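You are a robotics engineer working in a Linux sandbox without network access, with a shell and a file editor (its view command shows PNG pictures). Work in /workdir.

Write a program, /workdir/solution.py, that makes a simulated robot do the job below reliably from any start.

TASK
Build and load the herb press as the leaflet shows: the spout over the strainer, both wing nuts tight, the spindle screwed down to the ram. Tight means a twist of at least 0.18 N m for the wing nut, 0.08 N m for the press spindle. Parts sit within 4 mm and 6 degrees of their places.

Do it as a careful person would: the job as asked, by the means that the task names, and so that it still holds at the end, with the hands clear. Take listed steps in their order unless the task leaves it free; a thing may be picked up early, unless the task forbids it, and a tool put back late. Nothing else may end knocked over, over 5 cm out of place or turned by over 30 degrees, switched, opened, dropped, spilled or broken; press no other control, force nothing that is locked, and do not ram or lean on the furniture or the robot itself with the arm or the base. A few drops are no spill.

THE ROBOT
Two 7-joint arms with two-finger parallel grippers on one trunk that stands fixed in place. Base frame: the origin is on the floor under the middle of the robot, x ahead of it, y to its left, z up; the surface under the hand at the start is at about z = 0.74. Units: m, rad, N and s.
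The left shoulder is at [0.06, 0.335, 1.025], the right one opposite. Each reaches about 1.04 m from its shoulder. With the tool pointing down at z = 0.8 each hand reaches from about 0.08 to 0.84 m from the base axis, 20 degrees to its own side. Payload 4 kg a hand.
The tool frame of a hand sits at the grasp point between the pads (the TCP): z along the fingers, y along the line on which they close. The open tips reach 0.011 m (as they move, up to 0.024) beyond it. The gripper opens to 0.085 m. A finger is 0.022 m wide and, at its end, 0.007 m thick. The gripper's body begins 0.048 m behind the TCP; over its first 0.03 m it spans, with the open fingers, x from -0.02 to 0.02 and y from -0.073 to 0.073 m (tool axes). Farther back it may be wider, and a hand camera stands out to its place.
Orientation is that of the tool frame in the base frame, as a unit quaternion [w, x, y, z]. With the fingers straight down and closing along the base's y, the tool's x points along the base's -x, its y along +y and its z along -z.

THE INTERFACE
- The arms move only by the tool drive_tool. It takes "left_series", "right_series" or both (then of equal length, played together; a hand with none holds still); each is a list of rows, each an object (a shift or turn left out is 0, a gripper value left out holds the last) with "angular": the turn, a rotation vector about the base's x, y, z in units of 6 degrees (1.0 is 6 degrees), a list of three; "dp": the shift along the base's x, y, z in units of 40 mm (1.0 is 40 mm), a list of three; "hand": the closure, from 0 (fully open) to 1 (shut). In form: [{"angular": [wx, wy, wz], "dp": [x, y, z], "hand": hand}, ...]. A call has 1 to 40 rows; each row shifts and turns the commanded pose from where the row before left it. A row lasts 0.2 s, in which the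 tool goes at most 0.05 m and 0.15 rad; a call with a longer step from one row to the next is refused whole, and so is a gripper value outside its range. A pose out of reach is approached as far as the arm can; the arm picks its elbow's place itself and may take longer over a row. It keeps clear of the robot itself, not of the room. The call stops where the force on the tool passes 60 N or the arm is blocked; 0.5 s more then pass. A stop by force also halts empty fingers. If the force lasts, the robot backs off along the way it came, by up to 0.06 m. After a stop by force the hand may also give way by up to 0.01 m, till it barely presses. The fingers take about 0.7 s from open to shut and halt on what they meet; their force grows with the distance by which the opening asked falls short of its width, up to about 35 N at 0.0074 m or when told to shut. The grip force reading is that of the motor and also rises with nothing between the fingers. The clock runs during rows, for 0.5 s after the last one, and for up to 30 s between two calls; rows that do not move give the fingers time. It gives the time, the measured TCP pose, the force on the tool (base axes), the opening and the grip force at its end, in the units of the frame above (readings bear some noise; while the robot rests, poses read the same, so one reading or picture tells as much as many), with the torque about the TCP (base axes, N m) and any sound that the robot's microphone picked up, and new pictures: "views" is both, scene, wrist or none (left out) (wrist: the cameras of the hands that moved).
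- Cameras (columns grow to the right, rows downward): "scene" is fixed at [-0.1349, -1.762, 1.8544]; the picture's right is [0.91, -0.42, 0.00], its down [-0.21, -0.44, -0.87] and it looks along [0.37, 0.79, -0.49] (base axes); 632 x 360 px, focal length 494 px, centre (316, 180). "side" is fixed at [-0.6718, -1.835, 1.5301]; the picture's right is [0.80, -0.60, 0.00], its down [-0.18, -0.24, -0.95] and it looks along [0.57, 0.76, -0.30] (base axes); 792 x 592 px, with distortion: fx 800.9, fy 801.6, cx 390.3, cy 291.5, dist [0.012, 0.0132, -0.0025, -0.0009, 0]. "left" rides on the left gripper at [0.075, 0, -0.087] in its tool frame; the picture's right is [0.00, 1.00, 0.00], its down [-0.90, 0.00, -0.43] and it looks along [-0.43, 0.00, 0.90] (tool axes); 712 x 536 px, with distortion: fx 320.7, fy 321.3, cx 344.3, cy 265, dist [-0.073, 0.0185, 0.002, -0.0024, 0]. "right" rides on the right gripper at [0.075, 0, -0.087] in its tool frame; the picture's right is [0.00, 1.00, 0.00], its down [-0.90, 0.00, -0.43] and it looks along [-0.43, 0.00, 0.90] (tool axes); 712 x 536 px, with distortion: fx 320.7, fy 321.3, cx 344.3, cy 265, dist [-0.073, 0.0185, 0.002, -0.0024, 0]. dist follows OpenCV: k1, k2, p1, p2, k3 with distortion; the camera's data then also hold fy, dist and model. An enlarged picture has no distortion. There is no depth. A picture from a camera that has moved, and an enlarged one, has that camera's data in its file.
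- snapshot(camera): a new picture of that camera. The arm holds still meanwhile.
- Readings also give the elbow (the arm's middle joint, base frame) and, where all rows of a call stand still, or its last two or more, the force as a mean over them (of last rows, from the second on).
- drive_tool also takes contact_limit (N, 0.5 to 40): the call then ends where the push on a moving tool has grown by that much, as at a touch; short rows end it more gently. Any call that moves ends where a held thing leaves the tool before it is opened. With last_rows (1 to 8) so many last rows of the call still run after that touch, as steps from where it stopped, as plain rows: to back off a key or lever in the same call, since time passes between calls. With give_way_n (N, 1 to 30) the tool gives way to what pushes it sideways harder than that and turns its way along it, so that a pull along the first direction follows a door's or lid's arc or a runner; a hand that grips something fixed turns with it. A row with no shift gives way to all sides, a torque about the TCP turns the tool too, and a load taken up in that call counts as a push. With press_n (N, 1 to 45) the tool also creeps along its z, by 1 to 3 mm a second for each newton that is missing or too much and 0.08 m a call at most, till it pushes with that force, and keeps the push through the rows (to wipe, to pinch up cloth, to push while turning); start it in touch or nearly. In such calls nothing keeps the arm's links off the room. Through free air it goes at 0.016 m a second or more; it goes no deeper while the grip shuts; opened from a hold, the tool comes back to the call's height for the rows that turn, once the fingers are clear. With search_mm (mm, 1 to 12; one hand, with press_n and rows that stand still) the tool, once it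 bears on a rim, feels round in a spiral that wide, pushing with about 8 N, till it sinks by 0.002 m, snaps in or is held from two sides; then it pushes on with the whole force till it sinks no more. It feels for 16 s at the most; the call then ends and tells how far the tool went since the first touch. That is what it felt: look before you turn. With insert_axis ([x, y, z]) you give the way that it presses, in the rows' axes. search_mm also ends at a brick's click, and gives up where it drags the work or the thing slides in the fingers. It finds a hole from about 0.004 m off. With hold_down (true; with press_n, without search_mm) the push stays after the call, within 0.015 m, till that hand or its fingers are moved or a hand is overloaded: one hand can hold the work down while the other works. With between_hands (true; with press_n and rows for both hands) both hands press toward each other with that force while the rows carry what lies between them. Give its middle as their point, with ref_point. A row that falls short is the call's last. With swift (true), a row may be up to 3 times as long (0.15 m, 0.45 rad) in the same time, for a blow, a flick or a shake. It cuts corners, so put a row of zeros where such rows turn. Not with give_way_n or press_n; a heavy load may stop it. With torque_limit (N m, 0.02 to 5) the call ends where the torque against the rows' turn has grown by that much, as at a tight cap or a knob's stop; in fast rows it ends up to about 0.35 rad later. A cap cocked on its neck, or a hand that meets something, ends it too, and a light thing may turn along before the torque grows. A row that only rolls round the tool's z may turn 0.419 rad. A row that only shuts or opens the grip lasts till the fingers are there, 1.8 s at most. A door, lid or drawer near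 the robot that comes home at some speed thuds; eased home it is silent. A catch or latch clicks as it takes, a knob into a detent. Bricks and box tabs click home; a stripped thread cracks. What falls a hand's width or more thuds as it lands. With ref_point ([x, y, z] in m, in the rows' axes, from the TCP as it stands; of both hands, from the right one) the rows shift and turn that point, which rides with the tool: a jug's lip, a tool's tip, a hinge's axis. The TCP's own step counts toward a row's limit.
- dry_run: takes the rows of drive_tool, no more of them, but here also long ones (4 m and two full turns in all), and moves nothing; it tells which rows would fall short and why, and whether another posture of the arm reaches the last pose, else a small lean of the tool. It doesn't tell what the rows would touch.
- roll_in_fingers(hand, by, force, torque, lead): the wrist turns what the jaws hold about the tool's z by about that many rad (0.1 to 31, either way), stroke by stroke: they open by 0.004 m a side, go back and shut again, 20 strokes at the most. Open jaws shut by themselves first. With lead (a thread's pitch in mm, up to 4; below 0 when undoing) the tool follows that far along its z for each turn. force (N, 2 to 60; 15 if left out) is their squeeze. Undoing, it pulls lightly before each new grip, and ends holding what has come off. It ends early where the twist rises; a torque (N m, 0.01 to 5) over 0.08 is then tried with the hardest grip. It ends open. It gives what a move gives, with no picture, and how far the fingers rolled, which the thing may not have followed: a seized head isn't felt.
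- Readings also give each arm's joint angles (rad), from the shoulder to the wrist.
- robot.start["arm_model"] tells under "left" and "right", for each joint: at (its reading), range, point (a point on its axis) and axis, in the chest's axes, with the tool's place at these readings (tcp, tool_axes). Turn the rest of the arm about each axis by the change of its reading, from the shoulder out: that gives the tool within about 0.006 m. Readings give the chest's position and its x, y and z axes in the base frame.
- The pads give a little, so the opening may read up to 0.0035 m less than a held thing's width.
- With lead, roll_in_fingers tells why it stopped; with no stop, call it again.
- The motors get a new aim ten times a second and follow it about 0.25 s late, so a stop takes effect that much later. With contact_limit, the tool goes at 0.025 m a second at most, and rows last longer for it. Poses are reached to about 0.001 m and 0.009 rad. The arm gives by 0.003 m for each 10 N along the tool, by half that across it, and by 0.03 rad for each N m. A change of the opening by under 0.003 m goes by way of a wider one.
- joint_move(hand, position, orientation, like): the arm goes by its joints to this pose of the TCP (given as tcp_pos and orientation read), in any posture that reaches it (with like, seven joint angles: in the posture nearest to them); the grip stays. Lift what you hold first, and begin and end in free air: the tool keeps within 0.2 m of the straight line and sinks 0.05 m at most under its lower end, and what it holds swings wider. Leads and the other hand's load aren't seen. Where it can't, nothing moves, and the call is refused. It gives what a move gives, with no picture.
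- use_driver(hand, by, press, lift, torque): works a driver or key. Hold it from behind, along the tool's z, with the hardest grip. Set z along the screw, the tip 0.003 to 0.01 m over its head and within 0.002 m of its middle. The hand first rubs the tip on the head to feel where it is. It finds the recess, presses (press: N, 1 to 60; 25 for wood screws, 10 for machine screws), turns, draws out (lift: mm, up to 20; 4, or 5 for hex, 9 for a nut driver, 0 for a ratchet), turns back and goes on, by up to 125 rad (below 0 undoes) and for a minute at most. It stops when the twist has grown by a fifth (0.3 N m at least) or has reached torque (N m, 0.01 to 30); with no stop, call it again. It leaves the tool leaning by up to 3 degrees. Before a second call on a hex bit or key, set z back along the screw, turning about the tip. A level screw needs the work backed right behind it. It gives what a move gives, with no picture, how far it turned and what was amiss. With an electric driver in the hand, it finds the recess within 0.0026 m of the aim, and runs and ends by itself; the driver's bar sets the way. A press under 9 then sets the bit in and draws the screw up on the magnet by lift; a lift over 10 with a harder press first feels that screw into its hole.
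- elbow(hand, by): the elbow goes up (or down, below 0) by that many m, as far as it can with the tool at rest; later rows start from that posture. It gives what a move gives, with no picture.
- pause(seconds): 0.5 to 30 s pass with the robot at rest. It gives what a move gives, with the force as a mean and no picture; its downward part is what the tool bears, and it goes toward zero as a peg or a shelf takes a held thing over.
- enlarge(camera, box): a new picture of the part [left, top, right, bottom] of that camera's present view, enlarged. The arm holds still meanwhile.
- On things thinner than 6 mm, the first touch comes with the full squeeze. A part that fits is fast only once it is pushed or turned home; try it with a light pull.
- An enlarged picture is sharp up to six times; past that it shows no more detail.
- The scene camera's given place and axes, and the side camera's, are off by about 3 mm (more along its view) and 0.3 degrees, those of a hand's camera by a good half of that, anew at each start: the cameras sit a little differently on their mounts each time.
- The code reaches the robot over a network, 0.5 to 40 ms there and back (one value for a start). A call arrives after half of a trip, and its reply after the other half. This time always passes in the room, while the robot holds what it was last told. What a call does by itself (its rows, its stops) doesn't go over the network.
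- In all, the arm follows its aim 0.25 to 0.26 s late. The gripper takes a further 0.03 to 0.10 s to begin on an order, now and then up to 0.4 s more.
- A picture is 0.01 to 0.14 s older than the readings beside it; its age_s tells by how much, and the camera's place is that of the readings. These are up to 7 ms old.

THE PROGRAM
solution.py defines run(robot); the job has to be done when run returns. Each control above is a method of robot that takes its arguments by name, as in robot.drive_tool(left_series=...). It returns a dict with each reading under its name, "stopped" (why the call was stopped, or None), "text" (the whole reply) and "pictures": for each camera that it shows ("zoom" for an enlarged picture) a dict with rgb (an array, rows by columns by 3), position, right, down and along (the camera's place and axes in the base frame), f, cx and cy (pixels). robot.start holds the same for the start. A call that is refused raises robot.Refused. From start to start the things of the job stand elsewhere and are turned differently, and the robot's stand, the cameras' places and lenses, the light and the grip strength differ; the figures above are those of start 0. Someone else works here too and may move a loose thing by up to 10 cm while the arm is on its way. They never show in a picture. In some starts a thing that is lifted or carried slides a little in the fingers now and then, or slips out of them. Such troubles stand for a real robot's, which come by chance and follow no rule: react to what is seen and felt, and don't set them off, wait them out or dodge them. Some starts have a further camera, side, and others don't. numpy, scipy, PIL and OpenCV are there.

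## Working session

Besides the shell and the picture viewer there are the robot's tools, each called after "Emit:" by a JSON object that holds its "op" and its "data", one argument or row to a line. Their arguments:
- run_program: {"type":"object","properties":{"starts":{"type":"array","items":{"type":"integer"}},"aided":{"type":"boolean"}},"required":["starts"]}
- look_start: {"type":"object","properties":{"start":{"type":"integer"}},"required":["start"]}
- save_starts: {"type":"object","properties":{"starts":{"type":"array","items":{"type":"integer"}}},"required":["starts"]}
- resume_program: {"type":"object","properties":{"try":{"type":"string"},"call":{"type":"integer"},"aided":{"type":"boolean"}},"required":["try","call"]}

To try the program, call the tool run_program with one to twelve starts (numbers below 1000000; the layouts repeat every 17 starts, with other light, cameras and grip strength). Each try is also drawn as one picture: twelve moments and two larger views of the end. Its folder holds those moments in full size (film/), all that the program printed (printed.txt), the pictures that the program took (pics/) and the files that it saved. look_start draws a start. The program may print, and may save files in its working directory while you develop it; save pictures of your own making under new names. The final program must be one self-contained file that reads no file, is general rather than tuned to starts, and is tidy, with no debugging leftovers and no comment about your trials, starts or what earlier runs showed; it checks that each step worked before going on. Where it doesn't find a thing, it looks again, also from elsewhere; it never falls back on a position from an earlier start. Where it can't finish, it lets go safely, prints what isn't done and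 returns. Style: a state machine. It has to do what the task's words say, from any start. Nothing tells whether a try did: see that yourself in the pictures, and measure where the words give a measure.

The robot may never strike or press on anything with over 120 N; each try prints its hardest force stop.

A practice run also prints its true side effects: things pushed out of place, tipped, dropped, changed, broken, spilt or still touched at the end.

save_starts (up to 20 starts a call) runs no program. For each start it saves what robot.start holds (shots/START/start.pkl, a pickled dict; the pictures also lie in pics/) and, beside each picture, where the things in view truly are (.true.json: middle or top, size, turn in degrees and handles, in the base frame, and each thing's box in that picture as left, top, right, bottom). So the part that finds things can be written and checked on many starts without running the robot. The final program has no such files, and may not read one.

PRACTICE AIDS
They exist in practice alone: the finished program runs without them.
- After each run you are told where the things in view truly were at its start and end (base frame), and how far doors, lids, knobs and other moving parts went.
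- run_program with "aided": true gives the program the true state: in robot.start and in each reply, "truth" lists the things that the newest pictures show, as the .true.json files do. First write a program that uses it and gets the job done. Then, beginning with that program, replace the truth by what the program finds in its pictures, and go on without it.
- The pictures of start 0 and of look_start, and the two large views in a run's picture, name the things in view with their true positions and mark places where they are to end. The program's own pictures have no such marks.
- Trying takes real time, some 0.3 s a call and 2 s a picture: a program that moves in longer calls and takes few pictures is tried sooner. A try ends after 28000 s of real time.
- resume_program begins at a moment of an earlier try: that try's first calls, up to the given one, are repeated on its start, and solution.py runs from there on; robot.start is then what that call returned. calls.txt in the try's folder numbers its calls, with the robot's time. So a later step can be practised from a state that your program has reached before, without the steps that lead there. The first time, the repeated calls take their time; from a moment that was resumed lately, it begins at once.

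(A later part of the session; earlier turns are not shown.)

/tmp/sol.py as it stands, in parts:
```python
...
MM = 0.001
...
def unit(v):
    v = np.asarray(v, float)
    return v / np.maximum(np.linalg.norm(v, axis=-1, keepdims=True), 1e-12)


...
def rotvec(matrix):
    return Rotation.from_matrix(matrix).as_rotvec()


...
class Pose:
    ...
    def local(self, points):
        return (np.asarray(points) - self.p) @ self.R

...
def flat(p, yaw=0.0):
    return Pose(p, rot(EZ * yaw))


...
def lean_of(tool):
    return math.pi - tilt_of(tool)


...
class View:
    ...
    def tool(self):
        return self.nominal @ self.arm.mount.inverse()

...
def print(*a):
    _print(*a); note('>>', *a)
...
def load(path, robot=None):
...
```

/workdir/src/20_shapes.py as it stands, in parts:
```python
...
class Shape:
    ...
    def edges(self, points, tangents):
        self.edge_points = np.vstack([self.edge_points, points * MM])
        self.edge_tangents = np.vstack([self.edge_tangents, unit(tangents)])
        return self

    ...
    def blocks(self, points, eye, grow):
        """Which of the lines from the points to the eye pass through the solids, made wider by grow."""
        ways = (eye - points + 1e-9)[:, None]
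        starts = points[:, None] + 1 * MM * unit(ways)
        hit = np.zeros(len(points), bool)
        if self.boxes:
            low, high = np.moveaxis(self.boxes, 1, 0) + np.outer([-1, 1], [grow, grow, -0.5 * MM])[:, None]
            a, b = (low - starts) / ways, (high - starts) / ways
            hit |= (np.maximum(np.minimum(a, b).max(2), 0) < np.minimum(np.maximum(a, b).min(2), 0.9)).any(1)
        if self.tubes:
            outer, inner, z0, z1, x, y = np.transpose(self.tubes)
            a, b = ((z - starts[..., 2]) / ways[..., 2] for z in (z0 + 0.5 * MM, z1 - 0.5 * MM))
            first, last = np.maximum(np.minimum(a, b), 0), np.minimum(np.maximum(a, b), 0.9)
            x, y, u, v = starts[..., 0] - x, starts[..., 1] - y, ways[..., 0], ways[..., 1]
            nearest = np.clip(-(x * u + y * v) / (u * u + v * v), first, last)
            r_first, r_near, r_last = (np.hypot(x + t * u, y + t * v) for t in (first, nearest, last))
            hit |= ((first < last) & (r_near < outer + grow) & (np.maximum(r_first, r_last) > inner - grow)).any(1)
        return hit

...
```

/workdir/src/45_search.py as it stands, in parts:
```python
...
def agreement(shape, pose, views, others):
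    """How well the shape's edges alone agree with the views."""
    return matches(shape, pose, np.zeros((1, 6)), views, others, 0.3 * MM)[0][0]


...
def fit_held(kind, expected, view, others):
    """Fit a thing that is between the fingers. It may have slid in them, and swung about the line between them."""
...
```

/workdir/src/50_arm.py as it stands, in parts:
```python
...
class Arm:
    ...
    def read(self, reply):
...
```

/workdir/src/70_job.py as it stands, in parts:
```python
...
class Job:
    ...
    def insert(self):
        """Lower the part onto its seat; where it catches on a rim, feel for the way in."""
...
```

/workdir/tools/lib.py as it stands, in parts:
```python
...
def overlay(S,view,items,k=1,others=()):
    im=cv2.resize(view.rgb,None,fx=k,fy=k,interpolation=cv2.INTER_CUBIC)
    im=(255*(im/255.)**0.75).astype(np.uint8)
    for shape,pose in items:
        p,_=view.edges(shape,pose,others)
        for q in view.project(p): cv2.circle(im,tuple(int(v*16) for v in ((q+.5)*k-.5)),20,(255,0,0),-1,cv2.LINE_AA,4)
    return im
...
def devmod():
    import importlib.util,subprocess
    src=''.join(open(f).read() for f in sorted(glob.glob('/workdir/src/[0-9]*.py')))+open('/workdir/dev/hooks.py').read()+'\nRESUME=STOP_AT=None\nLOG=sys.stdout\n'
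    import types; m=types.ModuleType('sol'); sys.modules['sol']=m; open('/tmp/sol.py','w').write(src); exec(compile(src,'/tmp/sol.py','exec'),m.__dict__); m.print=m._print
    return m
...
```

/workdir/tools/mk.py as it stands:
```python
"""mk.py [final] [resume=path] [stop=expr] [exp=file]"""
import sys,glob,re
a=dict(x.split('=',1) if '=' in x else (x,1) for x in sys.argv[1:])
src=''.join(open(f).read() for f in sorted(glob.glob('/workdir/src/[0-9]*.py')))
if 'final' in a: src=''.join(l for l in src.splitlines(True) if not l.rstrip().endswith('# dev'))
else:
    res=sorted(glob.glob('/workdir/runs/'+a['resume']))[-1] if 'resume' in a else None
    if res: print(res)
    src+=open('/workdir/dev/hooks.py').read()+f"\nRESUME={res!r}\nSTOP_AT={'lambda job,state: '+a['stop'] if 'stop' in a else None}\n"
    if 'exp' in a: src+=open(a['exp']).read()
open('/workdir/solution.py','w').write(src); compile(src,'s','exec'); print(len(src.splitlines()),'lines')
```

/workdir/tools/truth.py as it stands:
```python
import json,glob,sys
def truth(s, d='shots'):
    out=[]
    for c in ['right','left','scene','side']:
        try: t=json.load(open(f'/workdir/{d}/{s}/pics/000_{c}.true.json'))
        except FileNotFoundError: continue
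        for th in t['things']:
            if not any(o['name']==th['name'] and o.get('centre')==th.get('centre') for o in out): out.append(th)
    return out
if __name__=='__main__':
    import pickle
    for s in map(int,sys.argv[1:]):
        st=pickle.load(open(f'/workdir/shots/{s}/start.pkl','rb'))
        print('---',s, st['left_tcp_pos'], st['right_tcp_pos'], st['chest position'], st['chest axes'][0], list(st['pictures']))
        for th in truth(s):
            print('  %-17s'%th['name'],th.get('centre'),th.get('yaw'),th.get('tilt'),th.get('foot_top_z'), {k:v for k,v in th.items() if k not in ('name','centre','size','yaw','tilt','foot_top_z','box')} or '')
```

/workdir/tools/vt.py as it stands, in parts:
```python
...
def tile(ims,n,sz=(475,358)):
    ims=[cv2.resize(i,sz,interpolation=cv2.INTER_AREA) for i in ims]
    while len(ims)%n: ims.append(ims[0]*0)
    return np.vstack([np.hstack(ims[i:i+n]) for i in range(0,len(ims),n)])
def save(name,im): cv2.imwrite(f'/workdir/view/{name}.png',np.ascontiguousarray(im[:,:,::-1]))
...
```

Emit:
{"op": "run_program", "data": {
  "starts": [27,30,34,35]
}}

```text
start 27: the program ran to its end; ended at 1052 s after 475 calls; force stops 0; side effects: none; picture: runs/033_start27/film.png
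truly, at the start (base frame, m): press frame middle [0.527, -0.028, 0.833], turned -155.0 degrees; oil cup middle [0.427, 0.168, 0.76], turned -49.0 degrees; brass strainer middle [0.315, 0.115, 0.751], turned -97.0 degrees; drip pan middle [0.538, 0.311, 0.757], turned 66.0 degrees; drain disc middle [0.327, 0.343, 0.75], turned 145.0 degrees; herb bag middle [0.698, 0.17, 0.752], turned 142.0 degrees; stave basket middle [0.353, -0.336, 0.772], turned -128.0 degrees; press ram middle [0.459, -0.52, 0.761], turned -46.0 degrees; press beam middle [0.459, -0.296, 0.76], turned -94.0 degrees; brass collar middle [0.319, -0.145, 0.744], turned 79.0 degrees; brass collar middle [0.294, -0.186, 0.744], turned 95.0 degrees; wing nut middle [0.529, -0.191, 0.75], turned 152.0 degrees; wing nut middle [0.617, -0.343, 0.75], turned 144.0 degrees; press spindle middle [0.621, -0.413, 0.779], turned -86.0 degrees; cream parts tray middle [0.445, -0.365, 0.76], turned -90.0 degrees; teal parts tray middle [0.445, 0.255, 0.746], turned -90.0 degrees
truly, at the end (base frame, m): press frame middle [0.527, -0.028, 0.833], turned -155.0 degrees; oil cup middle [0.503, 0.023, 0.767], turned -57.0 degrees; brass strainer middle [0.503, 0.023, 0.783], turned -86.0 degrees; drip pan middle [0.533, -0.041, 0.81], turned -153.0 degrees; drain disc middle [0.539, -0.052, 0.813], turned 76.0 degrees; herb bag middle [0.54, -0.052, 0.831], turned 137.0 degrees; stave basket middle [0.539, -0.051, 0.835], turned -132.0 degrees; press ram middle [0.538, -0.052, 0.865], turned -51.0 degrees; press beam middle [0.538, -0.052, 0.903], turned -155.0 degrees; brass collar middle [0.467, -0.087, 0.913], turned 74.0 degrees; brass collar middle [0.611, -0.02, 0.913], turned 165.0 degrees; wing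 nut middle [0.466, -0.087, 0.928], turned -150.0 degrees; wing nut middle [0.611, -0.019, 0.928], turned -2.0 degrees; press spindle middle [0.538, -0.052, 0.926], turned 130.0 degrees; cream parts tray middle [0.445, -0.365, 0.76], turned -90.0 degrees; green face cloth middle [0.629, -0.575, 0.771]
the oil cup is in place
the strainer is in place
the drip pan is in place
grasp: the fingers did not close on the drain disc as expected
carry: the left arm was stopped: stopped in row 3 (left hand): the held thing left the tool; the commanded pose is now the measured one
the drain disc is in place
the herb bag is in place
the stave basket is in place
the ram is in place
the beam is in place
the collar is in place
the collar is in place
carry: the right arm was stopped: stopped in row 12 (right hand): the held thing left the tool; the commanded pose is now the measured one
the wing nut is in place
the wing nut is in place
the spindle is in place
The press is built and loaded.

start 30: the program ran to its end; ended at 1193 s after 554 calls; force stops 0; side effects: none; picture: runs/033_start30/film.png
truly, at the start (base frame, m): press frame middle [0.537, 0.123, 0.833], turned 92.0 degrees; oil cup middle [0.693, 0.239, 0.755], turned 133.0 degrees; brass strainer middle [0.55, 0.309, 0.754], turned -122.0 degrees; drip pan middle [0.679, 0.443, 0.757], turned -167.0 degrees; drain disc middle [0.529, 0.587, 0.745], turned 47.0 degrees; herb bag middle [0.841, 0.277, 0.752], turned -2.0 degrees; stave basket middle [0.803, 0.016, 0.767], turned -152.0 degrees; press ram middle [0.714, 0.068, 0.761], turned 179.0 degrees; press beam middle [0.578, -0.062, 0.75], turned -4.0 degrees; brass collar middle [0.661, 0.126, 0.744], turned -62.0 degrees; brass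 collar middle [0.439, -0.054, 0.744], turned -8.0 degrees; wing nut middle [0.523, -0.362, 0.75], turned 4.0 degrees; wing nut middle [0.429, -0.212, 0.75], turned 65.0 degrees; press spindle middle [0.461, -0.296, 0.784], turned -5.0 degrees; cream parts tray middle [0.595, -0.215, 0.76], turned -90.0 degrees; teal parts tray middle [0.595, 0.405, 0.746], turned -90.0 degrees
truly, at the end (base frame, m): press frame middle [0.537, 0.123, 0.833], turned 92.0 degrees; oil cup middle [0.592, 0.126, 0.767], turned -165.0 degrees; brass strainer middle [0.593, 0.125, 0.783], turned -75.0 degrees; drip pan middle [0.522, 0.121, 0.81], turned 90.0 degrees; drain disc middle [0.509, 0.122, 0.813], turned 20.0 degrees; herb bag middle [0.508, 0.12, 0.831], turned 45.0 degrees; stave basket middle [0.508, 0.122, 0.835], turned -77.0 degrees; press ram middle [0.509, 0.123, 0.865], turned -178.0 degrees; press beam middle [0.509, 0.123, 0.903], turned -88.0 degrees; brass collar middle [0.506, 0.202, 0.913], turned -59.0 degrees; brass collar middle [0.513, 0.043, 0.913], turned -6.0 degrees; wing nut middle [0.512, 0.042, 0.928], turned -175.0 degrees; wing nut middle [0.506, 0.202, 0.928], turned -123.0 degrees; press spindle middle [0.509, 0.123, 0.926], turned -13.0 degrees; teal parts tray middle [0.595, 0.405, 0.746], turned -90.0 degrees
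the oil cup is in place
the strainer is in place
the drip pan is in place
the drain disc is in place
the herb bag is in place
grasp: the fingers did not close on the stave basket as expected
insert: the stave basket does not go home
insert: the stave basket does not go home
set_down: something lies where the stave basket was to be set down
the stave basket is in place
the ram is in place
the beam is in place
the collar is in place
the collar is in place
the wing nut is in place
carry: the right arm was stopped: stopped in row 13 (right hand): the held thing left the tool; the commanded pose is now the measured one
carry: the right arm was stopped: stopped in row 8 (right hand): the held thing left the tool; the commanded pose is now the measured one
the wing nut is in place
the spindle is in place
The press is built and loaded.

start 34: the program ran to its end; ended at 991 s after 482 calls; force stops 0; side effects: none; picture: runs/033_start34/film.png
truly, at the start (base frame, m): press frame middle [0.586, -0.058, 0.833], turned -91.0 degrees; oil cup middle [0.436, 0.11, 0.755], turned 43.0 degrees; brass strainer middle [0.652, 0.179, 0.754], turned -75.0 degrees; drip pan middle [0.607, 0.312, 0.757], turned -75.0 degrees; drain disc middle [0.556, 0.105, 0.745], turned -118.0 degrees; herb bag middle [0.407, -0.028, 0.752], turned -29.0 degrees; stave basket middle [0.776, 0.021, 0.767], turned 66.0 degrees; press ram middle [0.729, -0.233, 0.761], turned -94.0 degrees; press beam middle [0.607, -0.364, 0.761], turned -88.0 degrees; brass collar middle [0.635, -0.418, 0.749], turned -167.0 degrees; brass collar middle [0.408, -0.118, 0.744], turned -99.0 degrees; wing nut middle [0.45, -0.194, 0.75], turned -126.0 degrees; wing nut middle [0.61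, -0.227, 0.752], turned -58.0 degrees; press spindle middle [0.571, -0.551, 0.779], turned -100.0 degrees; teal parts tray middle [0.545, 0.275, 0.746], turned -90.0 degrees; cream parts tray middle [0.545, -0.365, 0.76], turned -90.0 degrees
truly, at the end (base frame, m): press frame middle [0.586, -0.058, 0.833], turned -91.0 degrees; oil cup middle [0.531, -0.057, 0.767], turned 73.0 degrees; brass strainer middle [0.532, -0.056, 0.783], turned -116.0 degrees; drip pan middle [0.602, -0.057, 0.81], turned -91.0 degrees; drain disc middle [0.614, -0.057, 0.813], turned -140.0 degrees; herb bag middle [0.614, -0.057, 0.831], turned -28.0 degrees; stave basket middle [0.614, -0.057, 0.835], turned 156.0 degrees; press ram middle [0.615, -0.056, 0.865], turned -94.0 degrees; press beam middle [0.614, -0.058, 0.903], turned 89.0 degrees; brass collar middle [0.615, 0.022, 0.913], turned -167.0 degrees; brass collar middle [0.613, -0.138, 0.913], turned -100.0 degrees; wing nut middle [0.613, -0.138, 0.928], turned -13.0 degrees; wing nut middle [0.615, 0.022, 0.928], turned 92.0 degrees; press spindle middle [0.614, -0.058, 0.926], turned 0.0 degrees; cream parts tray middle [0.545, -0.365, 0.76], turned -90.0 degrees; teal parts tray middle [0.545, 0.275, 0.746], turned -90.0 degrees
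the oil cup is in place
the strainer is in place
the drip pan is in place
the drain disc is in place
the herb bag is in place
the stave basket is in place
carry: the right arm was stopped: stopped in row 7 (right hand): the held thing left the tool; the commanded pose is now the measured one
the ram is in place
the beam is in place
the collar is in place
the collar is in place
the wing nut is in place
the wing nut is in place
the spindle is in place
The press is built and loaded.

start 35: the program ran to its end; ended at 926 s after 441 calls; force stops 0; side effects: none; picture: runs/033_start35/film.png
truly, at the start (base frame, m): press frame middle [0.424, -0.017, 0.833], turned -12.0 degrees; oil cup middle [0.632, 0.14, 0.755], turned 171.0 degrees; brass strainer middle [0.739, 0.205, 0.749], turned 59.0 degrees; drip pan middle [0.505, 0.349, 0.757], turned 14.0 degrees; drain disc middle [0.4, 0.169, 0.745], turned 114.0 degrees; herb bag middle [0.529, 0.556, 0.752], turned 92.0 degrees; stave basket middle [0.604, -0.238, 0.772], turned 165.0 degrees; press ram middle [0.47, -0.18, 0.766], turned -79.0 degrees; press beam middle [0.495, -0.345, 0.767], turned 0.0 degrees; brass collar middle [0.643, 0.051, 0.744], turned -168.0 degrees; brass collar middle [0.62, -0.105, 0.744], turned -47.0 degrees; wing nut middle [0.603, -0.008, 0.75], turned -39.0 degrees; wing nut middle [0.448, -0.299, 0.755], turned 18.0 degrees; press spindle middle [0.51, -0.452, 0.779], turned -95.0 degrees; cream parts tray middle [0.495, -0.265, 0.76], turned -90.0 degrees; teal parts tray middle [0.495, 0.355, 0.746], turned -90.0 degrees
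truly, at the end (base frame, m): press frame middle [0.424, -0.017, 0.833], turned -12.0 degrees; oil cup middle [0.413, -0.071, 0.767], turned 113.0 degrees; brass strainer middle [0.414, -0.072, 0.783], turned -59.0 degrees; drip pan middle [0.428, -0.001, 0.81], turned -12.0 degrees; drain disc middle [0.431, 0.011, 0.813], turned 107.0 degrees; herb bag middle [0.432, 0.012, 0.831], turned 80.0 degrees; stave basket middle [0.43, 0.011, 0.835], turned 109.0 degrees; press ram middle [0.43, 0.012, 0.865], turned -76.0 degrees; press beam middle [0.429, 0.01, 0.903], turned -12.0 degrees; brass collar middle [0.351, 0.027, 0.913], turned -163.0 degrees; brass collar middle [0.507, -0.006, 0.913], turned -44.0 degrees; wing nut middle [0.352, 0.027, 0.928], turned 50.0 degrees; wing nut middle [0.508, -0.006, 0.928], turned -171.0 degrees; press spindle middle [0.429, 0.01, 0.926], turned 121.0 degrees; teal parts tray middle [0.495, 0.355, 0.746], turned -90.0 degrees; green face cloth middle [0.68, -0.475, 0.771]
the oil cup is in place
the strainer is in place
the drip pan is in place
the drain disc is in place
the herb bag is in place
the stave basket is in place
the ram is in place
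the beam is in place
the collar is in place
the collar is in place
the wing nut is in place
the wing nut is in place
the spindle is in place
The press is built and loaded.
```

```bash
cd /workdir; python tools/mk.py final; cp solution.py data/final_v1.py; grep -v '^      \.' runs/033_start30/log.txt | awk '/## APPROACH stave basket/{p=1} p{print} /the stave basket is in place/{exit}' | cut -c1-200
```

```text
2084 lines
## APPROACH stave basket call 119 real 366 cpu 75
   resting [-0.37 0.09 -1.21] 2.16   0.363 0.198
sight stave basket 0.332 [-0.20 -0.98 2.42] 0.363 0.424
   at [0.8030 0.0161 0.7400] yaw 0.0 tilt 0 views 4 0.305
plan left cost 4.42 grip 1.99 0.0585 direct True open 0.0725 yaw 150 lean 24
## GRASP stave basket call 122 real 373 cpu 77
   resting [-0.20 -0.11 0.54] 0.517   0.325 0.341
sight stave basket 0.307 [0.4495 -0.2525 1.0370] 0.325 0.368
   at [0.8030 0.0160 0.7400] yaw 0.0 tilt 0 views 5 0.28
>> grasp: the fingers did not close on the stave basket as expected
## RECOVER stave basket call 126 real 382 cpu 78
## FIND stave basket call 128 real 384 cpu 78
   fallen 0.27/128@1 0.27/122@1 0.27/125@1 0.26/124@1 0.28/134@1 0.28/131@1 0.28/122@1 0.27/123@1 0.26/117@1 0.26/122@1
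track stave basket [0.8126 -0.0717 0.7393] 0.278 [0.8132 -0.0725 0.7670] tilt 0.876
   resting [0.54 -0.01 -0.26] 1.03   0.304 0.372
## CHOOSE  call 136 real 416 cpu 92
plan right cost 4.96 grip 1.99 0.0585 direct True open 0.0725 yaw -157 lean 24
## APPROACH stave basket call 137 real 426 cpu 93
   resting [0.29 -0.15 -0.37] 0.866   0.266 0.246
sight stave basket 0.231 [-1.86 -0.02 1.29] 0.266 0.306
   at [0.8135 -0.0723 0.7400] yaw 23.2 tilt 0 views 3 0.208
plan right cost 4.69 grip 1.99 0.0585 direct True open 0.0725 yaw -157 lean 24
## GRASP stave basket call 140 real 438 cpu 95
   resting [0.21 -0.20 -0.46] 0.65   0.238 0.192
sight stave basket 0.206 [-0.58 -0.39 1.33] 0.238 0.279
   at [0.8136 -0.0723 0.7400] yaw 23.2 tilt 0 views 4 0.182
## CARRY stave basket call 144 real 447 cpu 96
aim 1.15
carry True [0.5088 0.1221 0.8070] tool yaw -58.1
## ALIGN stave basket call 145 real 452 cpu 96
frame 0.383 [-0.08 -0.33 -0.00] 0.0668
load 0.749 [-2.77 0.00 -1.24] [-0.00 -0.00 -0.00]
load 0.567 [-5.33 0.06 -2.35] [0.00 -0.02 0.00]
load 0.485 [-2.95 -0.00 -1.37] [0.00 0.03 0.00]
## INSERT stave basket call 152 real 468 cpu 100
lowered [-0.25 -0.01 37.20]
searched [-1.92 -1.78 29.27]
>> insert: the stave basket does not go home
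## RECOVER stave basket call 154 real 481 cpu 100
## CARRY stave basket call 155 real 484 cpu 100
aim 0.935
carry True [0.5087 0.1218 0.8070] tool yaw -58
## ALIGN stave basket call 156 real 486 cpu 100
frame 0.387 [0.18 0.14 0.00] 0.0756
load 0.351 [-6.79 -0.01 0.19] [-0.00 0.03 -0.00]
load 0.287 [-0.10 -0.02 -0.09] [-0.00 0.02 -0.00]
## INSERT stave basket call 160 real 497 cpu 103
lowered [-0.71 -0.67 25.42]
searched [-1.12 -0.18 16.35]
>> insert: the stave basket does not go home
## RECOVER stave basket call 162 real 510 cpu 103
## CARRY stave basket call 163 real 515 cpu 103
carry False [0.6120 -0.1840 0.7450] tool yaw -60
## SET_DOWN stave basket call 164 real 524 cpu 104
load 0.388 [-2.86 -0.16 -3.41] [-0.00 -4.99 0.00]
lowered [0.21 -0.25 5.58]
>> set_down: something lies where the stave basket was to be set down
## RECOVER stave basket call 167 real 532 cpu 105
## CARRY stave basket call 168 real 534 cpu 105
carry False [0.6120 -0.1840 0.7450] tool yaw -60
## SET_DOWN stave basket call 169 real 538 cpu 106
load 0.44 [-2.02 -0.10 3.42] [-0.00 0.01 -0.00]
lowered [0.29 -0.01 1.62]
## CHOOSE stave basket call 174 real 547 cpu 106
plan right cost 1.08 grip 0 0.0585 direct True open 0.0725 yaw -60.1 lean 0
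## APPROACH stave basket call 174 real 547 cpu 107
   resting [0.13 -0.02 -0.49] 0.112   0.165 0.167
sight stave basket 0.316 [-2.59 7.02 0.10] 0.165 0.375
   resting [0.09 -0.04 0.00] 1.9  poorer 0.202 0.376
   at [0.6097 -0.1767 0.7450] yaw -60.1 tilt 1.9 views 1 0.316
plan right cost 1.09 grip 0 0.0585 direct True open 0.0725 yaw -45.1 lean 1.9
## GRASP stave basket call 177 real 554 cpu 109
   resting [0.62 -0.34 -0.24] 1.49   0.342 0.416
sight stave basket 0.302 [0.19 -0.91 -0.95] 0.342 0.43
   at [0.6088 -0.1764 0.7450] yaw -60.1 tilt 0 views 2 0.277
## CARRY stave basket call 183 real 566 cpu 110
aim 1.09
carry True [0.5089 0.1219 0.8070] tool yaw -73
## ALIGN stave basket call 184 real 571 cpu 110
frame 0.335 [-0.58 0.04 0.00] 0.016
load 0.584 [-0.02 0.13 4.06] [0.06 -0.03 0.00]
load 0.531 [-0.07 0.06 -0.13] [0.01 0.01 0.00]
## INSERT stave basket call 189 real 585 cpu 113
lowered [-0.07 0.23 -2.77]
## CHECK stave basket call 192 real 598 cpu 113
check 0.411 [-0.16 0.21 0.25] 0.326 -165
>> the stave basket is in place
```

View /workdir/runs/033_start30/film.png

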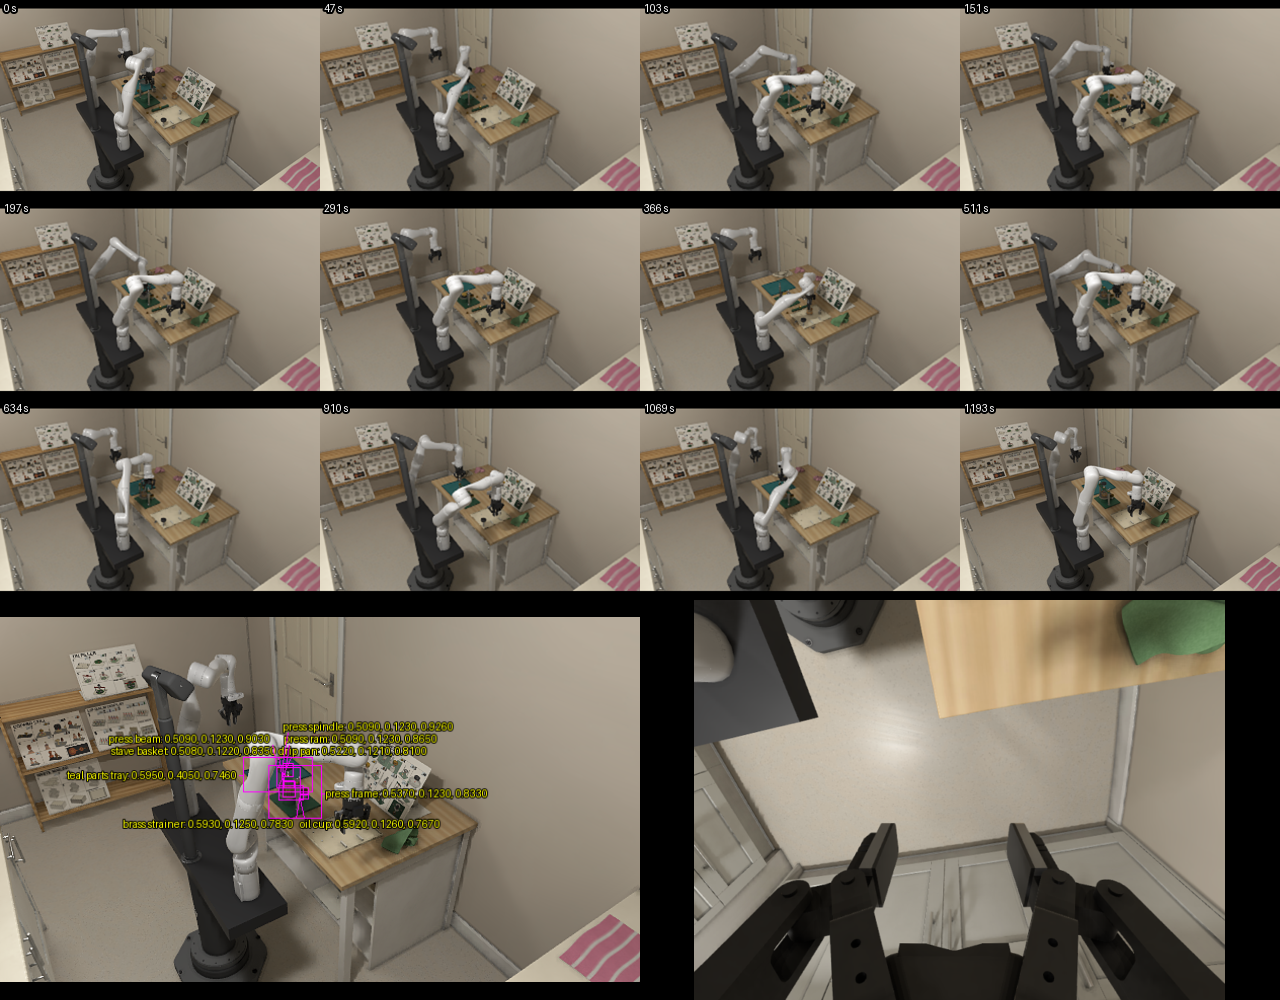

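```bash
cd /workdir; ls runs/033_start30/v1[4-9]*.jpg | xargs -n1 basename | tr '\n' ' '; cat tools/sheet.py; python tools/sheet.py 033_start30 'v14*load*.jpg,v15*load*.jpg,v16*load*.jpg,v17[0-1]*load*.jpg' 3 560
```

```text
v140_sight_basket.jpg v142_sight_basket.jpg v146_frame_frame.jpg v147_load_basket.jpg v149_load_basket.jpg v151_load_basket.jpg v157_frame_frame.jpg v158_load_basket.jpg v160_load_basket.jpg v165_load_basket.jpg v170_load_basket.jpg v177_sight_basket.jpg v179_sight_basket.jpg v185_frame_frame.jpg v186_load_basket.jpg v188_load_basket.jpg v193_check_basket.jpg v197_sight_ram.jpg v199_sight_ram.jpg """sheet.py RUNGLOB FILEGLOB[,FILEGLOB] [cols] [w]"""
import sys,glob,cv2,os,numpy as np
sys.path.insert(0,'/workdir/tools')
from vt import *
fs=[f for d in sorted(glob.glob('/workdir/runs/'+sys.argv[1])) for g in sys.argv[2].split(',') for f in sorted(glob.glob(d+'/'+g))]
n=int(sys.argv[3]) if len(sys.argv)>3 else 4; w=int(sys.argv[4]) if len(sys.argv)>4 else 1600//n
ims=[]
for f in fs[:30]:
    im=cv2.imread(f)[:,:,::-1]; im=cv2.resize(im,(w,w*3//4),interpolation=cv2.INTER_AREA).copy()
    cv2.putText(im,f.split('runs/')[1][:3]+' '+os.path.basename(f)[:-4],(3,14),0,0.45,(255,255,0),1); ims.append(im)
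save('sheet',tile(ims,n,(w,w*3//4))); print(len(fs))
7
```

View /workdir/view/sheet.png

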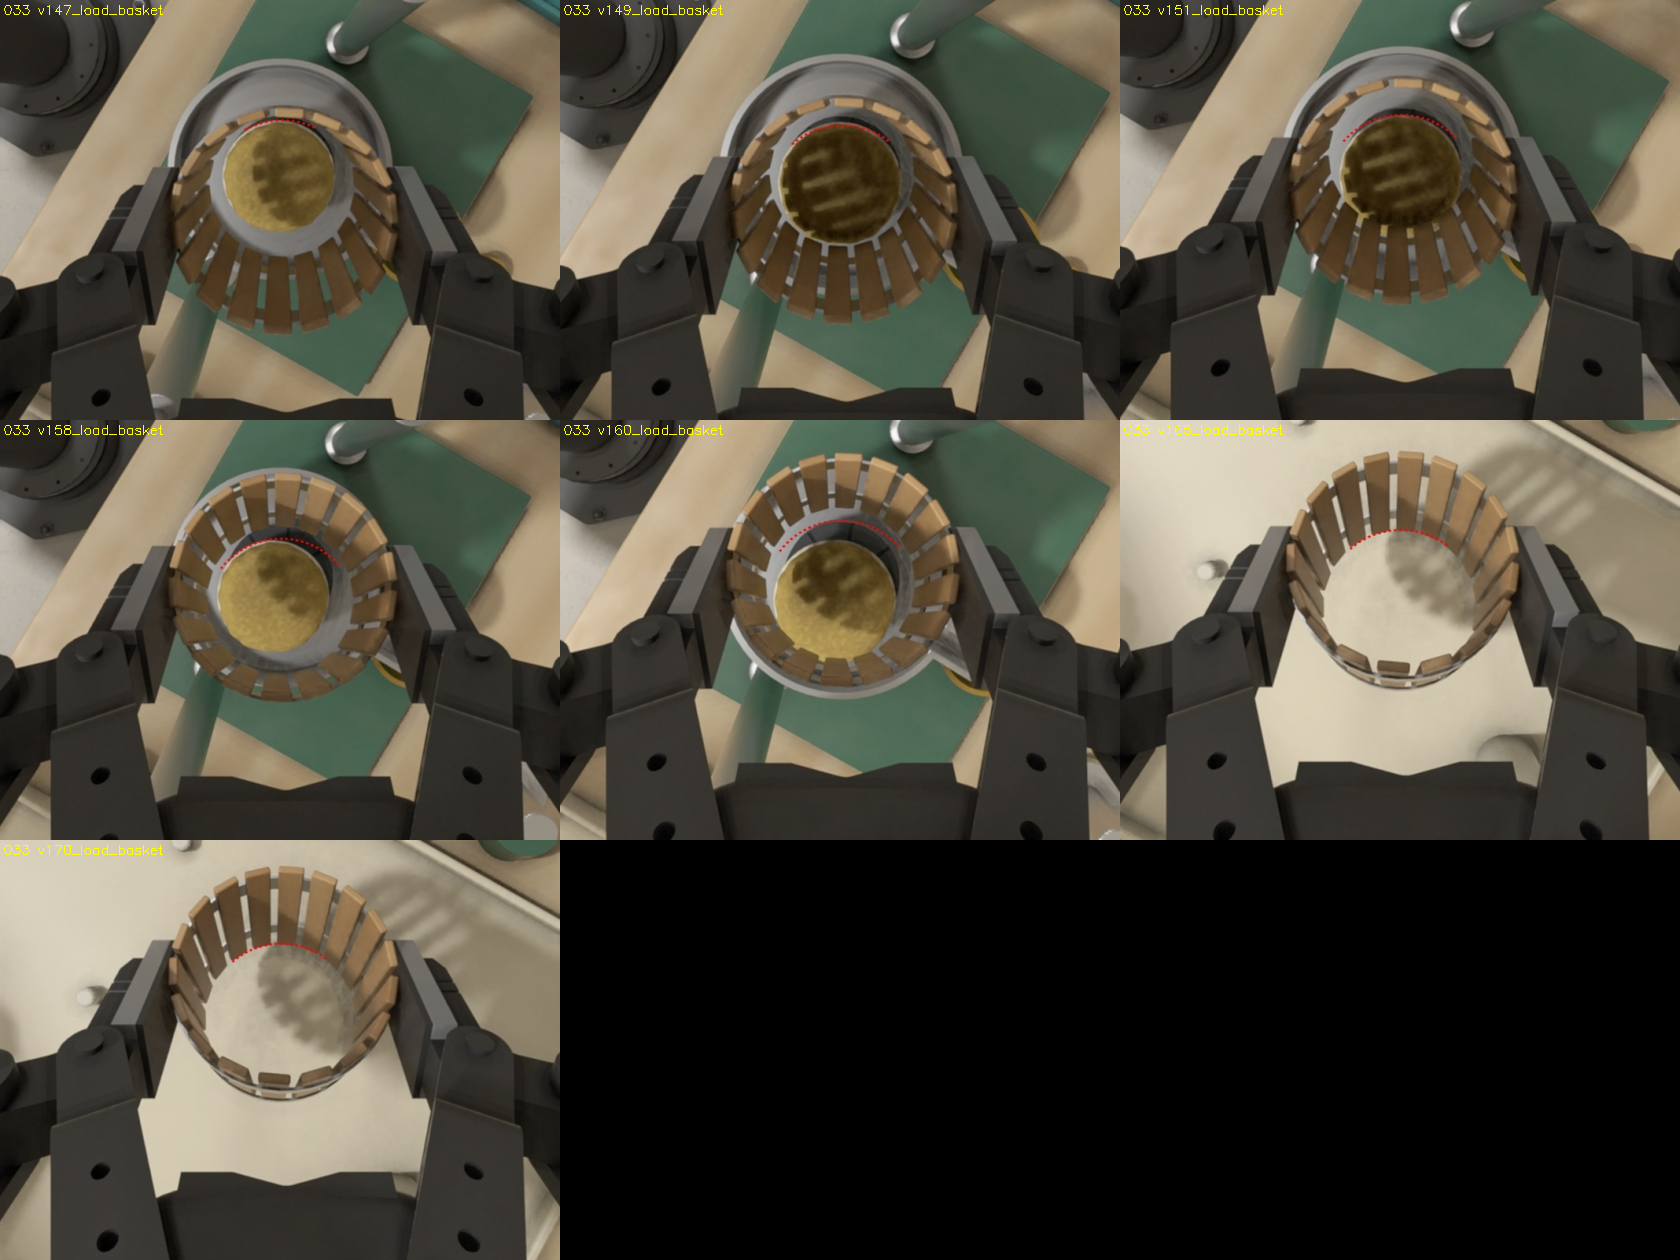

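```bash
cd /workdir; cat tools/lib.py; grep -l "fit_held" dev/*.py; ls runs/*/v*_load_*.pkl | sed 's/.*runs.\([0-9]*\)_.*load_\(.*\).pkl/\1/' | sort | uniq -c | tr '\n' ' '; df -h . | tail -1
```

```text
import glob,pickle,sys,math,json
sys.path.insert(0,'/workdir/tools')
from vt import *
from truth import truth
def build(upto='99'):
    src=''.join(open(f).read() for f in sorted(glob.glob('/workdir/src/[0-9]*.py')) if f.split('/')[-1][:2]<=upto)
    import os
    if not os.path.exists('/workdir/dev/built.py') or open('/workdir/dev/built.py').read()!=src: open('/workdir/dev/built.py','w').write(src)
    sys.path.insert(0,'/workdir/dev')
    import built
    return built
def overlay(S,view,items,k=1,others=()):
    im=cv2.resize(view.rgb,None,fx=k,fy=k,interpolation=cv2.INTER_CUBIC)
    im=(255*(im/255.)**0.75).astype(np.uint8)
    for shape,pose in items:
        p,_=view.edges(shape,pose,others)
        for q in view.project(p): cv2.circle(im,tuple(int(v*16) for v in ((q+.5)*k-.5)),20,(255,0,0),-1,cv2.LINE_AA,4)
    return im
class FakeArm:
    def __init__(s,S,hand,gap=0.085):
        s.hand=hand; s.gap=gap; s.mount_error=S.Pose(); s.mount=S.Pose([.0751,0,-.0875],S.rot(np.array([-349.1,-349.05,1542.15])/1000))
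def record(S):
    c0=S.Shape.circle
    def circle(self,r,z,x=0,y=0,**k):
        self.__dict__.setdefault('circs',[]).append((r,z,x,y)); return c0(self,r,z,x,y,**k)
    S.Shape.circle=circle
def edge_report(S,shape,poses,views,others=(),reach=1.0,xy=0):
    rows={}
    if not isinstance(poses,list): poses=[poses]*len(views)
    for v,pose in zip(views,poses):
        pts,ac=v.edges(shape,pose,others)
        if len(pts)<8: continue
        off,con=v.find_edges(pts,ac,reach/1000)
        loc=pose.local(pts)*1000; a=ac@pose.R
        for l,aa,o,c in zip(loc,a,off,con):
            key=None
            for r,z,x,y in getattr(shape,'circs',[]):
                if abs(np.hypot(l[0]-x,l[1]-y)-r)<1e-3 and abs(l[2]-z)<1e-3: key=('circle',r,z,x,y); break
            else:
                for r,m in shape.sides:
                    x,y=m[0,:2]*1000
                    if abs(np.hypot(l[0]-x,l[1]-y)-r*1000)<1e-3: key=('side',round(r*1000,2),0,round(x),round(y)); break
            if key: rad=S.unit([l[0]-x,l[1]-y,0])
            else:
                e=shape.edge_points*1000; j=np.argmin(np.linalg.norm(e-l,axis=1)); t=shape.edge_tangents[j]
                rad=S.unit(np.cross(t,[0,0,1])); rad=rad*np.sign(rad@l); key=('line',*(rad*(rad@l))[:2].round(0).astype(int).tolist(),round(float(l[2]),1) if abs(t[2])<1e-6 else 'slope')
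            rows.setdefault(key,[]).append((aa@rad,aa[2],o*1000,c,*(aa[:2]*(key[0]!='line')*xy)))
    for k,r in sorted(rows.items(),key=str):
        r=np.array(r)
        if len(r)<8: continue
        w=r[:,3]**2/(r[:,3]**2+.12**2); x=np.zeros(4); A=r[:,[0,1,4,5]]
        for it in range(8):
            e=r[:,2]-A@x; ww=w/(1+(e/0.3)**2)
            x=np.linalg.solve(A.T@(A*ww[:,None])+0.02*np.eye(4),A.T@(ww*r[:,2]))
        print('   ',*k,'| n',len(r),('dr %.2f dz %.2f'+' dx %.2f dy %.2f'*xy)%tuple(x[:2+2*xy]),'con %.2f'%np.median(r[:,3]),'inl %.2f'%np.mean((abs(e)<.35)&(r[:,3]>.08)))
NAMES={'press frame':'frame','press ram':'ram','press beam':'beam','brass collar':'collar','wing nut':'nut','press spindle':'spindle','stave basket':'basket','oil cup':'cup','brass strainer':'strainer','drip pan':'pan','drain disc':'disc','herb bag':'bag','teal parts tray':'teal','cream parts tray':'cream'}
def true_pose(S,t):
    k=NAMES[t['name']]
    pose=S.flat([*t['centre'][:2],t['foot_top_z'][0]],t['yaw']*S.DEG)
    if t['tilt']>1 and k in('beam','nut'): pose.p[2]=t['centre'][2]-.0103
    if k=='pan': pose=pose.shifted(pose.R[:,1]*.013)
    return k,pose
def devmod():
    import importlib.util,subprocess
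    src=''.join(open(f).read() for f in sorted(glob.glob('/workdir/src/[0-9]*.py')))+open('/workdir/dev/hooks.py').read()+'\nRESUME=STOP_AT=None\nLOG=sys.stdout\n'
    import types; m=types.ModuleType('sol'); sys.modules['sol']=m; open('/tmp/sol.py','w').write(src); exec(compile(src,'/tmp/sol.py','exec'),m.__dict__); m.print=m._print
    return m
def ck(S,pat):
    return S.load(sorted(glob.glob('/workdir/runs/'+pat))[-1])[0]
def vrect(v,o,ur,vr,s=10,grid=2,R=np.eye(3),axes=(0,1)):
    c=v.camera; d=dict(position=c.p,right=c.R[:,0],down=c.R[:,1],along=c.R[:,2],f=v.f,cx=v.centre[0]-.5,cy=v.centre[1]-.5,rgb=v.rgb)
    return rect(d,o,R[:,axes[0]],R[:,axes[1]],ur,vr,s,grid)
def picview(S,run,n,arm):
    d=glob.glob('/workdir/runs/'+run)[-1]
    p=json.load(open(f'{d}/pics/{n:03d}_zoom.json')); p['rgb']=cv2.imread(f'{d}/pics/{n:03d}_zoom.png')[:,:,::-1].copy()
    return S.View(p,arm)
dev/built.py
dev/t23.py
     27 015      52 018      32 021     105 024       9 026       3 027       2 029     150 030       4 032     116 033 /dev/vda        252G  5.5G   76G   7% /
```

```bash
cd /workdir; cat tools/ed.py; cat > dev/t42.py <<'E'
import sys; sys.path.insert(0,'/workdir/tools')
from lib import *
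S=devmod()
out={}
for f in sorted(sum((glob.glob('/workdir/runs/%s/v*_load_*.pkl'%g) for g in sys.argv[2:]),[])):
    try: d=S.load(f)
    except Exception as e: continue
    k,v,e=d['kind'],d['view'],d['expected']; others=[(kk.shape,p) for kk,p in d['others']]
    m,p=S.fit_held(k,e,v,others)
    out[f]=(k.name,len(v.edges(k.shape,p,others)[0]),m,(p(k.shape.middle*[1,1,0])-e(k.shape.middle*[1,1,0]))@S.flat(v.tool.p,v.tool.yaw).R*1000,S.rotvec(p.R@e.R.T)@v.tool.R/S.DEG,S.lean_of(v.tool)/S.DEG)
pickle.dump(out,open(sys.argv[1],'wb'))
E
time python dev/t42.py /tmp/old.pkl '024*' '030*' '033*'
python - <<'E'
import sys; sys.path.insert(0,'/workdir/tools')
from ed import *
import inspect
s=open('/workdir/src/20_shapes.py').read()
s=s.replace('''        """Which of the lines from the points to the eye pass through the solids, made wider by grow."""
        ways = (eye - points + 1e-9)[:, None]
''','''        """Which of the lines from the points to just before the eye pass through the solids, made wider by grow."""
        ways = (eye - points + 1e-9)[:, None]
        ways -= 25 * MM * unit(ways)
''').replace("np.maximum(a, b).min(2), 0.9)","np.maximum(a, b).min(2), 1)").replace("np.minimum(np.maximum(a, b), 0.9)","np.minimum(np.maximum(a, b), 1)")
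open('/workdir/src/20_shapes.py','w').write(s)
E
time python dev/t42.py /tmp/new.pkl '024*' '030*' '033*'
cat > dev/t43.py <<'E'
import pickle,numpy as np,sys
np.set_printoptions(precision=1,suppress=True,linewidth=200)
a,b=(pickle.load(open(f,'rb')) for f in sys.argv[1:3])
for k in dict.fromkeys(v[0] for v in a.values()):
    for d in (a,b):
        r=[v for v in d.values() if v[0]==k]
        o=np.array([v[3] for v in r])
        print(k.ljust(13),len(r),'n %3d min %3d'%(np.median([v[1] for v in r]),min(v[1] for v in r)),'m %.2f min %.2f'%(np.median([v[2] for v in r]),min(v[2] for v in r)),'med',np.median(o,0),'p90',np.percentile(abs(o),90,0),'max',abs(o).max(0))
for f in a:
    if np.linalg.norm(a[f][3]-b[f][3])>1.2: print(f[14:-4],*['| %d %.2f %s %s'%d[f][1:5] for d in (a,b)],'lean %.0f'%a[f][5])
E
python dev/t43.py /tmp/old.pkl /tmp/new.pkl
```

```text
def edit(f,*pairs):
    f='/workdir/src/'+f if '/' not in f else f
    p=open(f).read()
    for a,b in zip(pairs[::2],pairs[1::2]):
        assert p.count(a)==1,(f,a,p.count(a))
        p=p.replace(a,b)
    open(f,'w').write(p)
def between(f,a,b,new):
    f='/workdir/src/'+f if '/' not in f else f
    p=open(f).read(); assert p.count(a)==1,(a,p.count(a)); i=p.index(a); j=p.index(b,i+len(a)) if b else len(p)
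    open(f,'w').write(p[:i]+new+p[j:])
Still running in the background as job /tmp/bash_jobs.1000/ff753950e2ef (pid 8663).
real	7m28.660s
user	7m22.049s
sys	0m2.123s
```

```bash
cat /tmp/bash_jobs.1000/ff753950e2ef/stdout | tail -n +11
```

```text
    open(f,'w').write(p[:i]+new+p[j:])
oil cup       28 n 173 min  49 m 0.51 min 0.38 med [-0.3 -0.   0.1] p90 [0.5 0.1 0.6] max [0.6 0.2 2.2]
oil cup       28 n 173 min 162 m 0.51 min 0.35 med [-0.3  0.   0.1] p90 [0.4 0.1 0.5] max [0.5 0.2 2.2]
strainer      28 n 214 min 207 m 0.51 min 0.45 med [-0. -0.  0.] p90 [0.2 0.1 0.4] max [0.3 0.2 0.5]
strainer      28 n 214 min 207 m 0.51 min 0.45 med [-0. -0.  0.] p90 [0.2 0.1 0.4] max [0.3 0.2 0.5]
drip pan      28 n 196 min 181 m 0.63 min 0.54 med [-0.   0.  -0.1] p90 [0.5 0.3 1.9] max [2.9 0.3 3.4]
drip pan      28 n 196 min 181 m 0.63 min 0.54 med [-0.   0.  -0.1] p90 [0.5 0.3 1.9] max [2.9 0.3 3.4]
drain disc    28 n 133 min 131 m 0.43 min 0.31 med [-0.1 -0.   0.1] p90 [0.3 0.2 0.7] max [0.4 0.2 1.3]
drain disc    28 n 133 min 131 m 0.43 min 0.31 med [-0.1 -0.   0.1] p90 [0.3 0.2 0.7] max [0.4 0.2 1.3]
herb bag      28 n  62 min  35 m 0.58 min 0.48 med [-0.1 -0.   0.1] p90 [0.3 0.1 2. ] max [0.4 0.1 5.7]
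herb bag      28 n  62 min  50 m 0.57 min 0.39 med [-0.1 -0.   0.1] p90 [0.3 0.1 1. ] max [0.4 0.1 5.7]
stave basket  36 n 170 min  14 m 0.40 min 0.29 med [-0.  -0.   0.1] p90 [3.5 0.1 3.5] max [6.1 0.2 7. ]
stave basket  36 n 235 min  93 m 0.36 min 0.06 med [-0.  -0.   0.1] p90 [3.7 0.1 2.3] max [7.9 0.2 6.9]
ram           28 n 114 min 105 m 0.60 min 0.49 med [-0. -0.  0.] p90 [0.3 0.1 1.4] max [0.3 0.1 4. ]
ram           28 n 114 min 105 m 0.60 min 0.49 med [-0. -0.  0.] p90 [0.3 0.1 1.4] max [0.3 0.1 4. ]
beam          28 n 226 min 102 m 0.67 min 0.63 med [ 0. -0. -0.] p90 [0.2 0.2 0.4] max [0.3 0.3 1.2]
beam          28 n 228 min 209 m 0.67 min 0.62 med [ 0. -0.  0.] p90 [0.2 0.2 0.4] max [0.3 0.3 1.2]
collar        56 n 113 min 104 m 0.56 min 0.39 med [-0. -0.  0.] p90 [0.2 0.2 0.4] max [6.  0.3 2.6]
collar        56 n 113 min 104 m 0.56 min 0.39 med [-0. -0.  0.] p90 [0.2 0.2 0.4] max [6.  0.3 2.6]
wing nut      60 n 136 min   8 m 0.40 min 0.19 med [-0.  -0.   0.1] p90 [0.2 0.2 0.4] max [1.2 0.2 1.9]
wing nut      60 n 140 min   8 m 0.40 min 0.14 med [-0. -0.  0.] p90 [0.2 0.2 0.4] max [1.4 0.2 1.9]
spindle       23 n 169 min  40 m 0.47 min 0.36 med [0.  0.  0.1] p90 [0.2 0.1 0.8] max [0.3 0.2 1.9]
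spindle       23 n 169 min 119 m 0.48 min 0.36 med [0.  0.  0.1] p90 [0.2 0.1 0.8] max [0.3 0.2 1.3]
024_start25/v105_load_bag | 35 0.58 [-0.2  0.1 -2.4] [ 0. -0.  0.] | 63 0.48 [ 0.  -0.1 -0.5] [-0.  0. -0.] lean 0
024_start25/v125_load_basket | 82 0.53 [-0. -0. -7.] [-0.  -0.1  0. ] | 240 0.31 [-0.  -0.1 -0.2] [-0.1 -0.4  0. ] lean 0
024_start25/v127_load_basket | 84 0.49 [-0.1 -0.1 -2. ] [-0.  -0.1  0. ] | 259 0.20 [ 0.1 -0.1 -6.9] [-0.1  0.  -0. ] lean 1
030_start31/v135_load_basket | 68 0.65 [-0.2 -0.1 -7. ] [-0.1 -0.2 -0. ] | 234 0.40 [-0.  -0.1  0.3] [-0.  -0.5 -0. ] lean 12
033_start30/v149_load_basket | 20 0.57 [ 5.8  0.1 -0. ] [ 0. -0.  0.] | 167 0.24 [ 3.6 -0.  -6.3] [-0.  -5.2 -0. ] lean 24
033_start30/v151_load_basket | 24 0.49 [ 3.3 -0.   0.1] [0. 0. 0.] | 99 0.26 [7.9 0.1 2.8] [  0.1 -11.1  -0. ] lean 24
033_start30/v158_load_basket | 26 0.35 [ 6.1 -0.  -2.9] [-0.  0. -0.] | 106 0.10 [ 3.6 -0.1 -2.7] [-0.1 -5.  -0. ] lean 24
033_start30/v170_load_basket | 20 0.44 [ 0.1 -0.1 -4. ] [-0.  0. -0.] | 93 0.09 [ 0. -0.  0.] [0.  0.1 0. ] lean 29
033_start30/v186_load_basket | 72 0.58 [ 0.   0.1 -4.1] [ 0.1 -0.   0. ] | 243 0.38 [-0.  0. -0.] [-0.  -0.2 -0. ] lean 0
033_start30/v188_load_basket | 72 0.53 [0.1 0.1 0.1] [0. 0. 0.] | 249 0.27 [ 3.7 -0.1  0.6] [-0.  -5.3 -0. ] lean 0
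033_start30/v278_load_nut | 131 0.19 [0.2 0.  0.5] [0.  0.2 0.2] | 175 0.14 [1.4 0.  0. ] [ 0.  -5.   0.7] lean 0
033_start30/v406_load_nut | 112 0.45 [-0.1 -0.  -0.2] [0.  0.1 0.2] | 116 0.45 [ 0.1 -0.  -1.7] [0.  0.1 0.1] lean 0
033_start30/v500_load_spindle | 40 0.43 [ 0.  -0.  -1.9] [-0.   0.2  0. ] | 119 0.49 [-0.  -0.   0.3] [-0.1 -0.2 -0. ] lean 12
```

```bash
cd /workdir; cat > dev/t44.py <<'E'
import sys; sys.path.insert(0,'/workdir/tools')
from lib import *
S=devmod(); ims=[]
for g in sys.argv[2:]:
    f=glob.glob('/workdir/runs/'+g+'*.pkl')[0]
    d=S.load(f); k,v,e=d['kind'],d['view'],d['expected']; others=[(kk.shape,p) for kk,p in d['others']]
    p=e if sys.argv[1]=='e' else S.fit_held(k,e,v,others)[1]
    print(g,v.rgb.shape,S.agreement(k.shape,p,[v],others),v.tool.local(p.p)*1000,S.rotvec(v.tool.R.T@p.R@S.DOWN)/S.DEG)
    im=overlay(S,v,[(k.shape,p)],1,others); ims.append(cv2.resize(im,(800,600),interpolation=cv2.INTER_AREA))
save('sheet',tile(ims,2,(800,600)))
E
python dev/t44.py e 024_start25/v125_load 033_start30/v186_load 033_start30/v147_load 030_start31/v135_load
```

```text
024_start25/v125_load (539, 712, 3) 0.2515152579522829 [-1.5978 -0.1271 50.631 ] [-0.0276 -0.0146  0.0001]
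033_start30/v186_load (539, 712, 3) 0.3827987139918859 [-0.9324 -0.     51.5001] [0. 0. 0.]
033_start30/v147_load (539, 712, 3) 0.14997345857800037 [-18.6051   0.      50.4985] [ -0. -24.   0.]
030_start31/v135_load (539, 712, 3) 0.38365033115196373 [-11.0262  -0.      52.7604] [ -0. -12.   0.]
```

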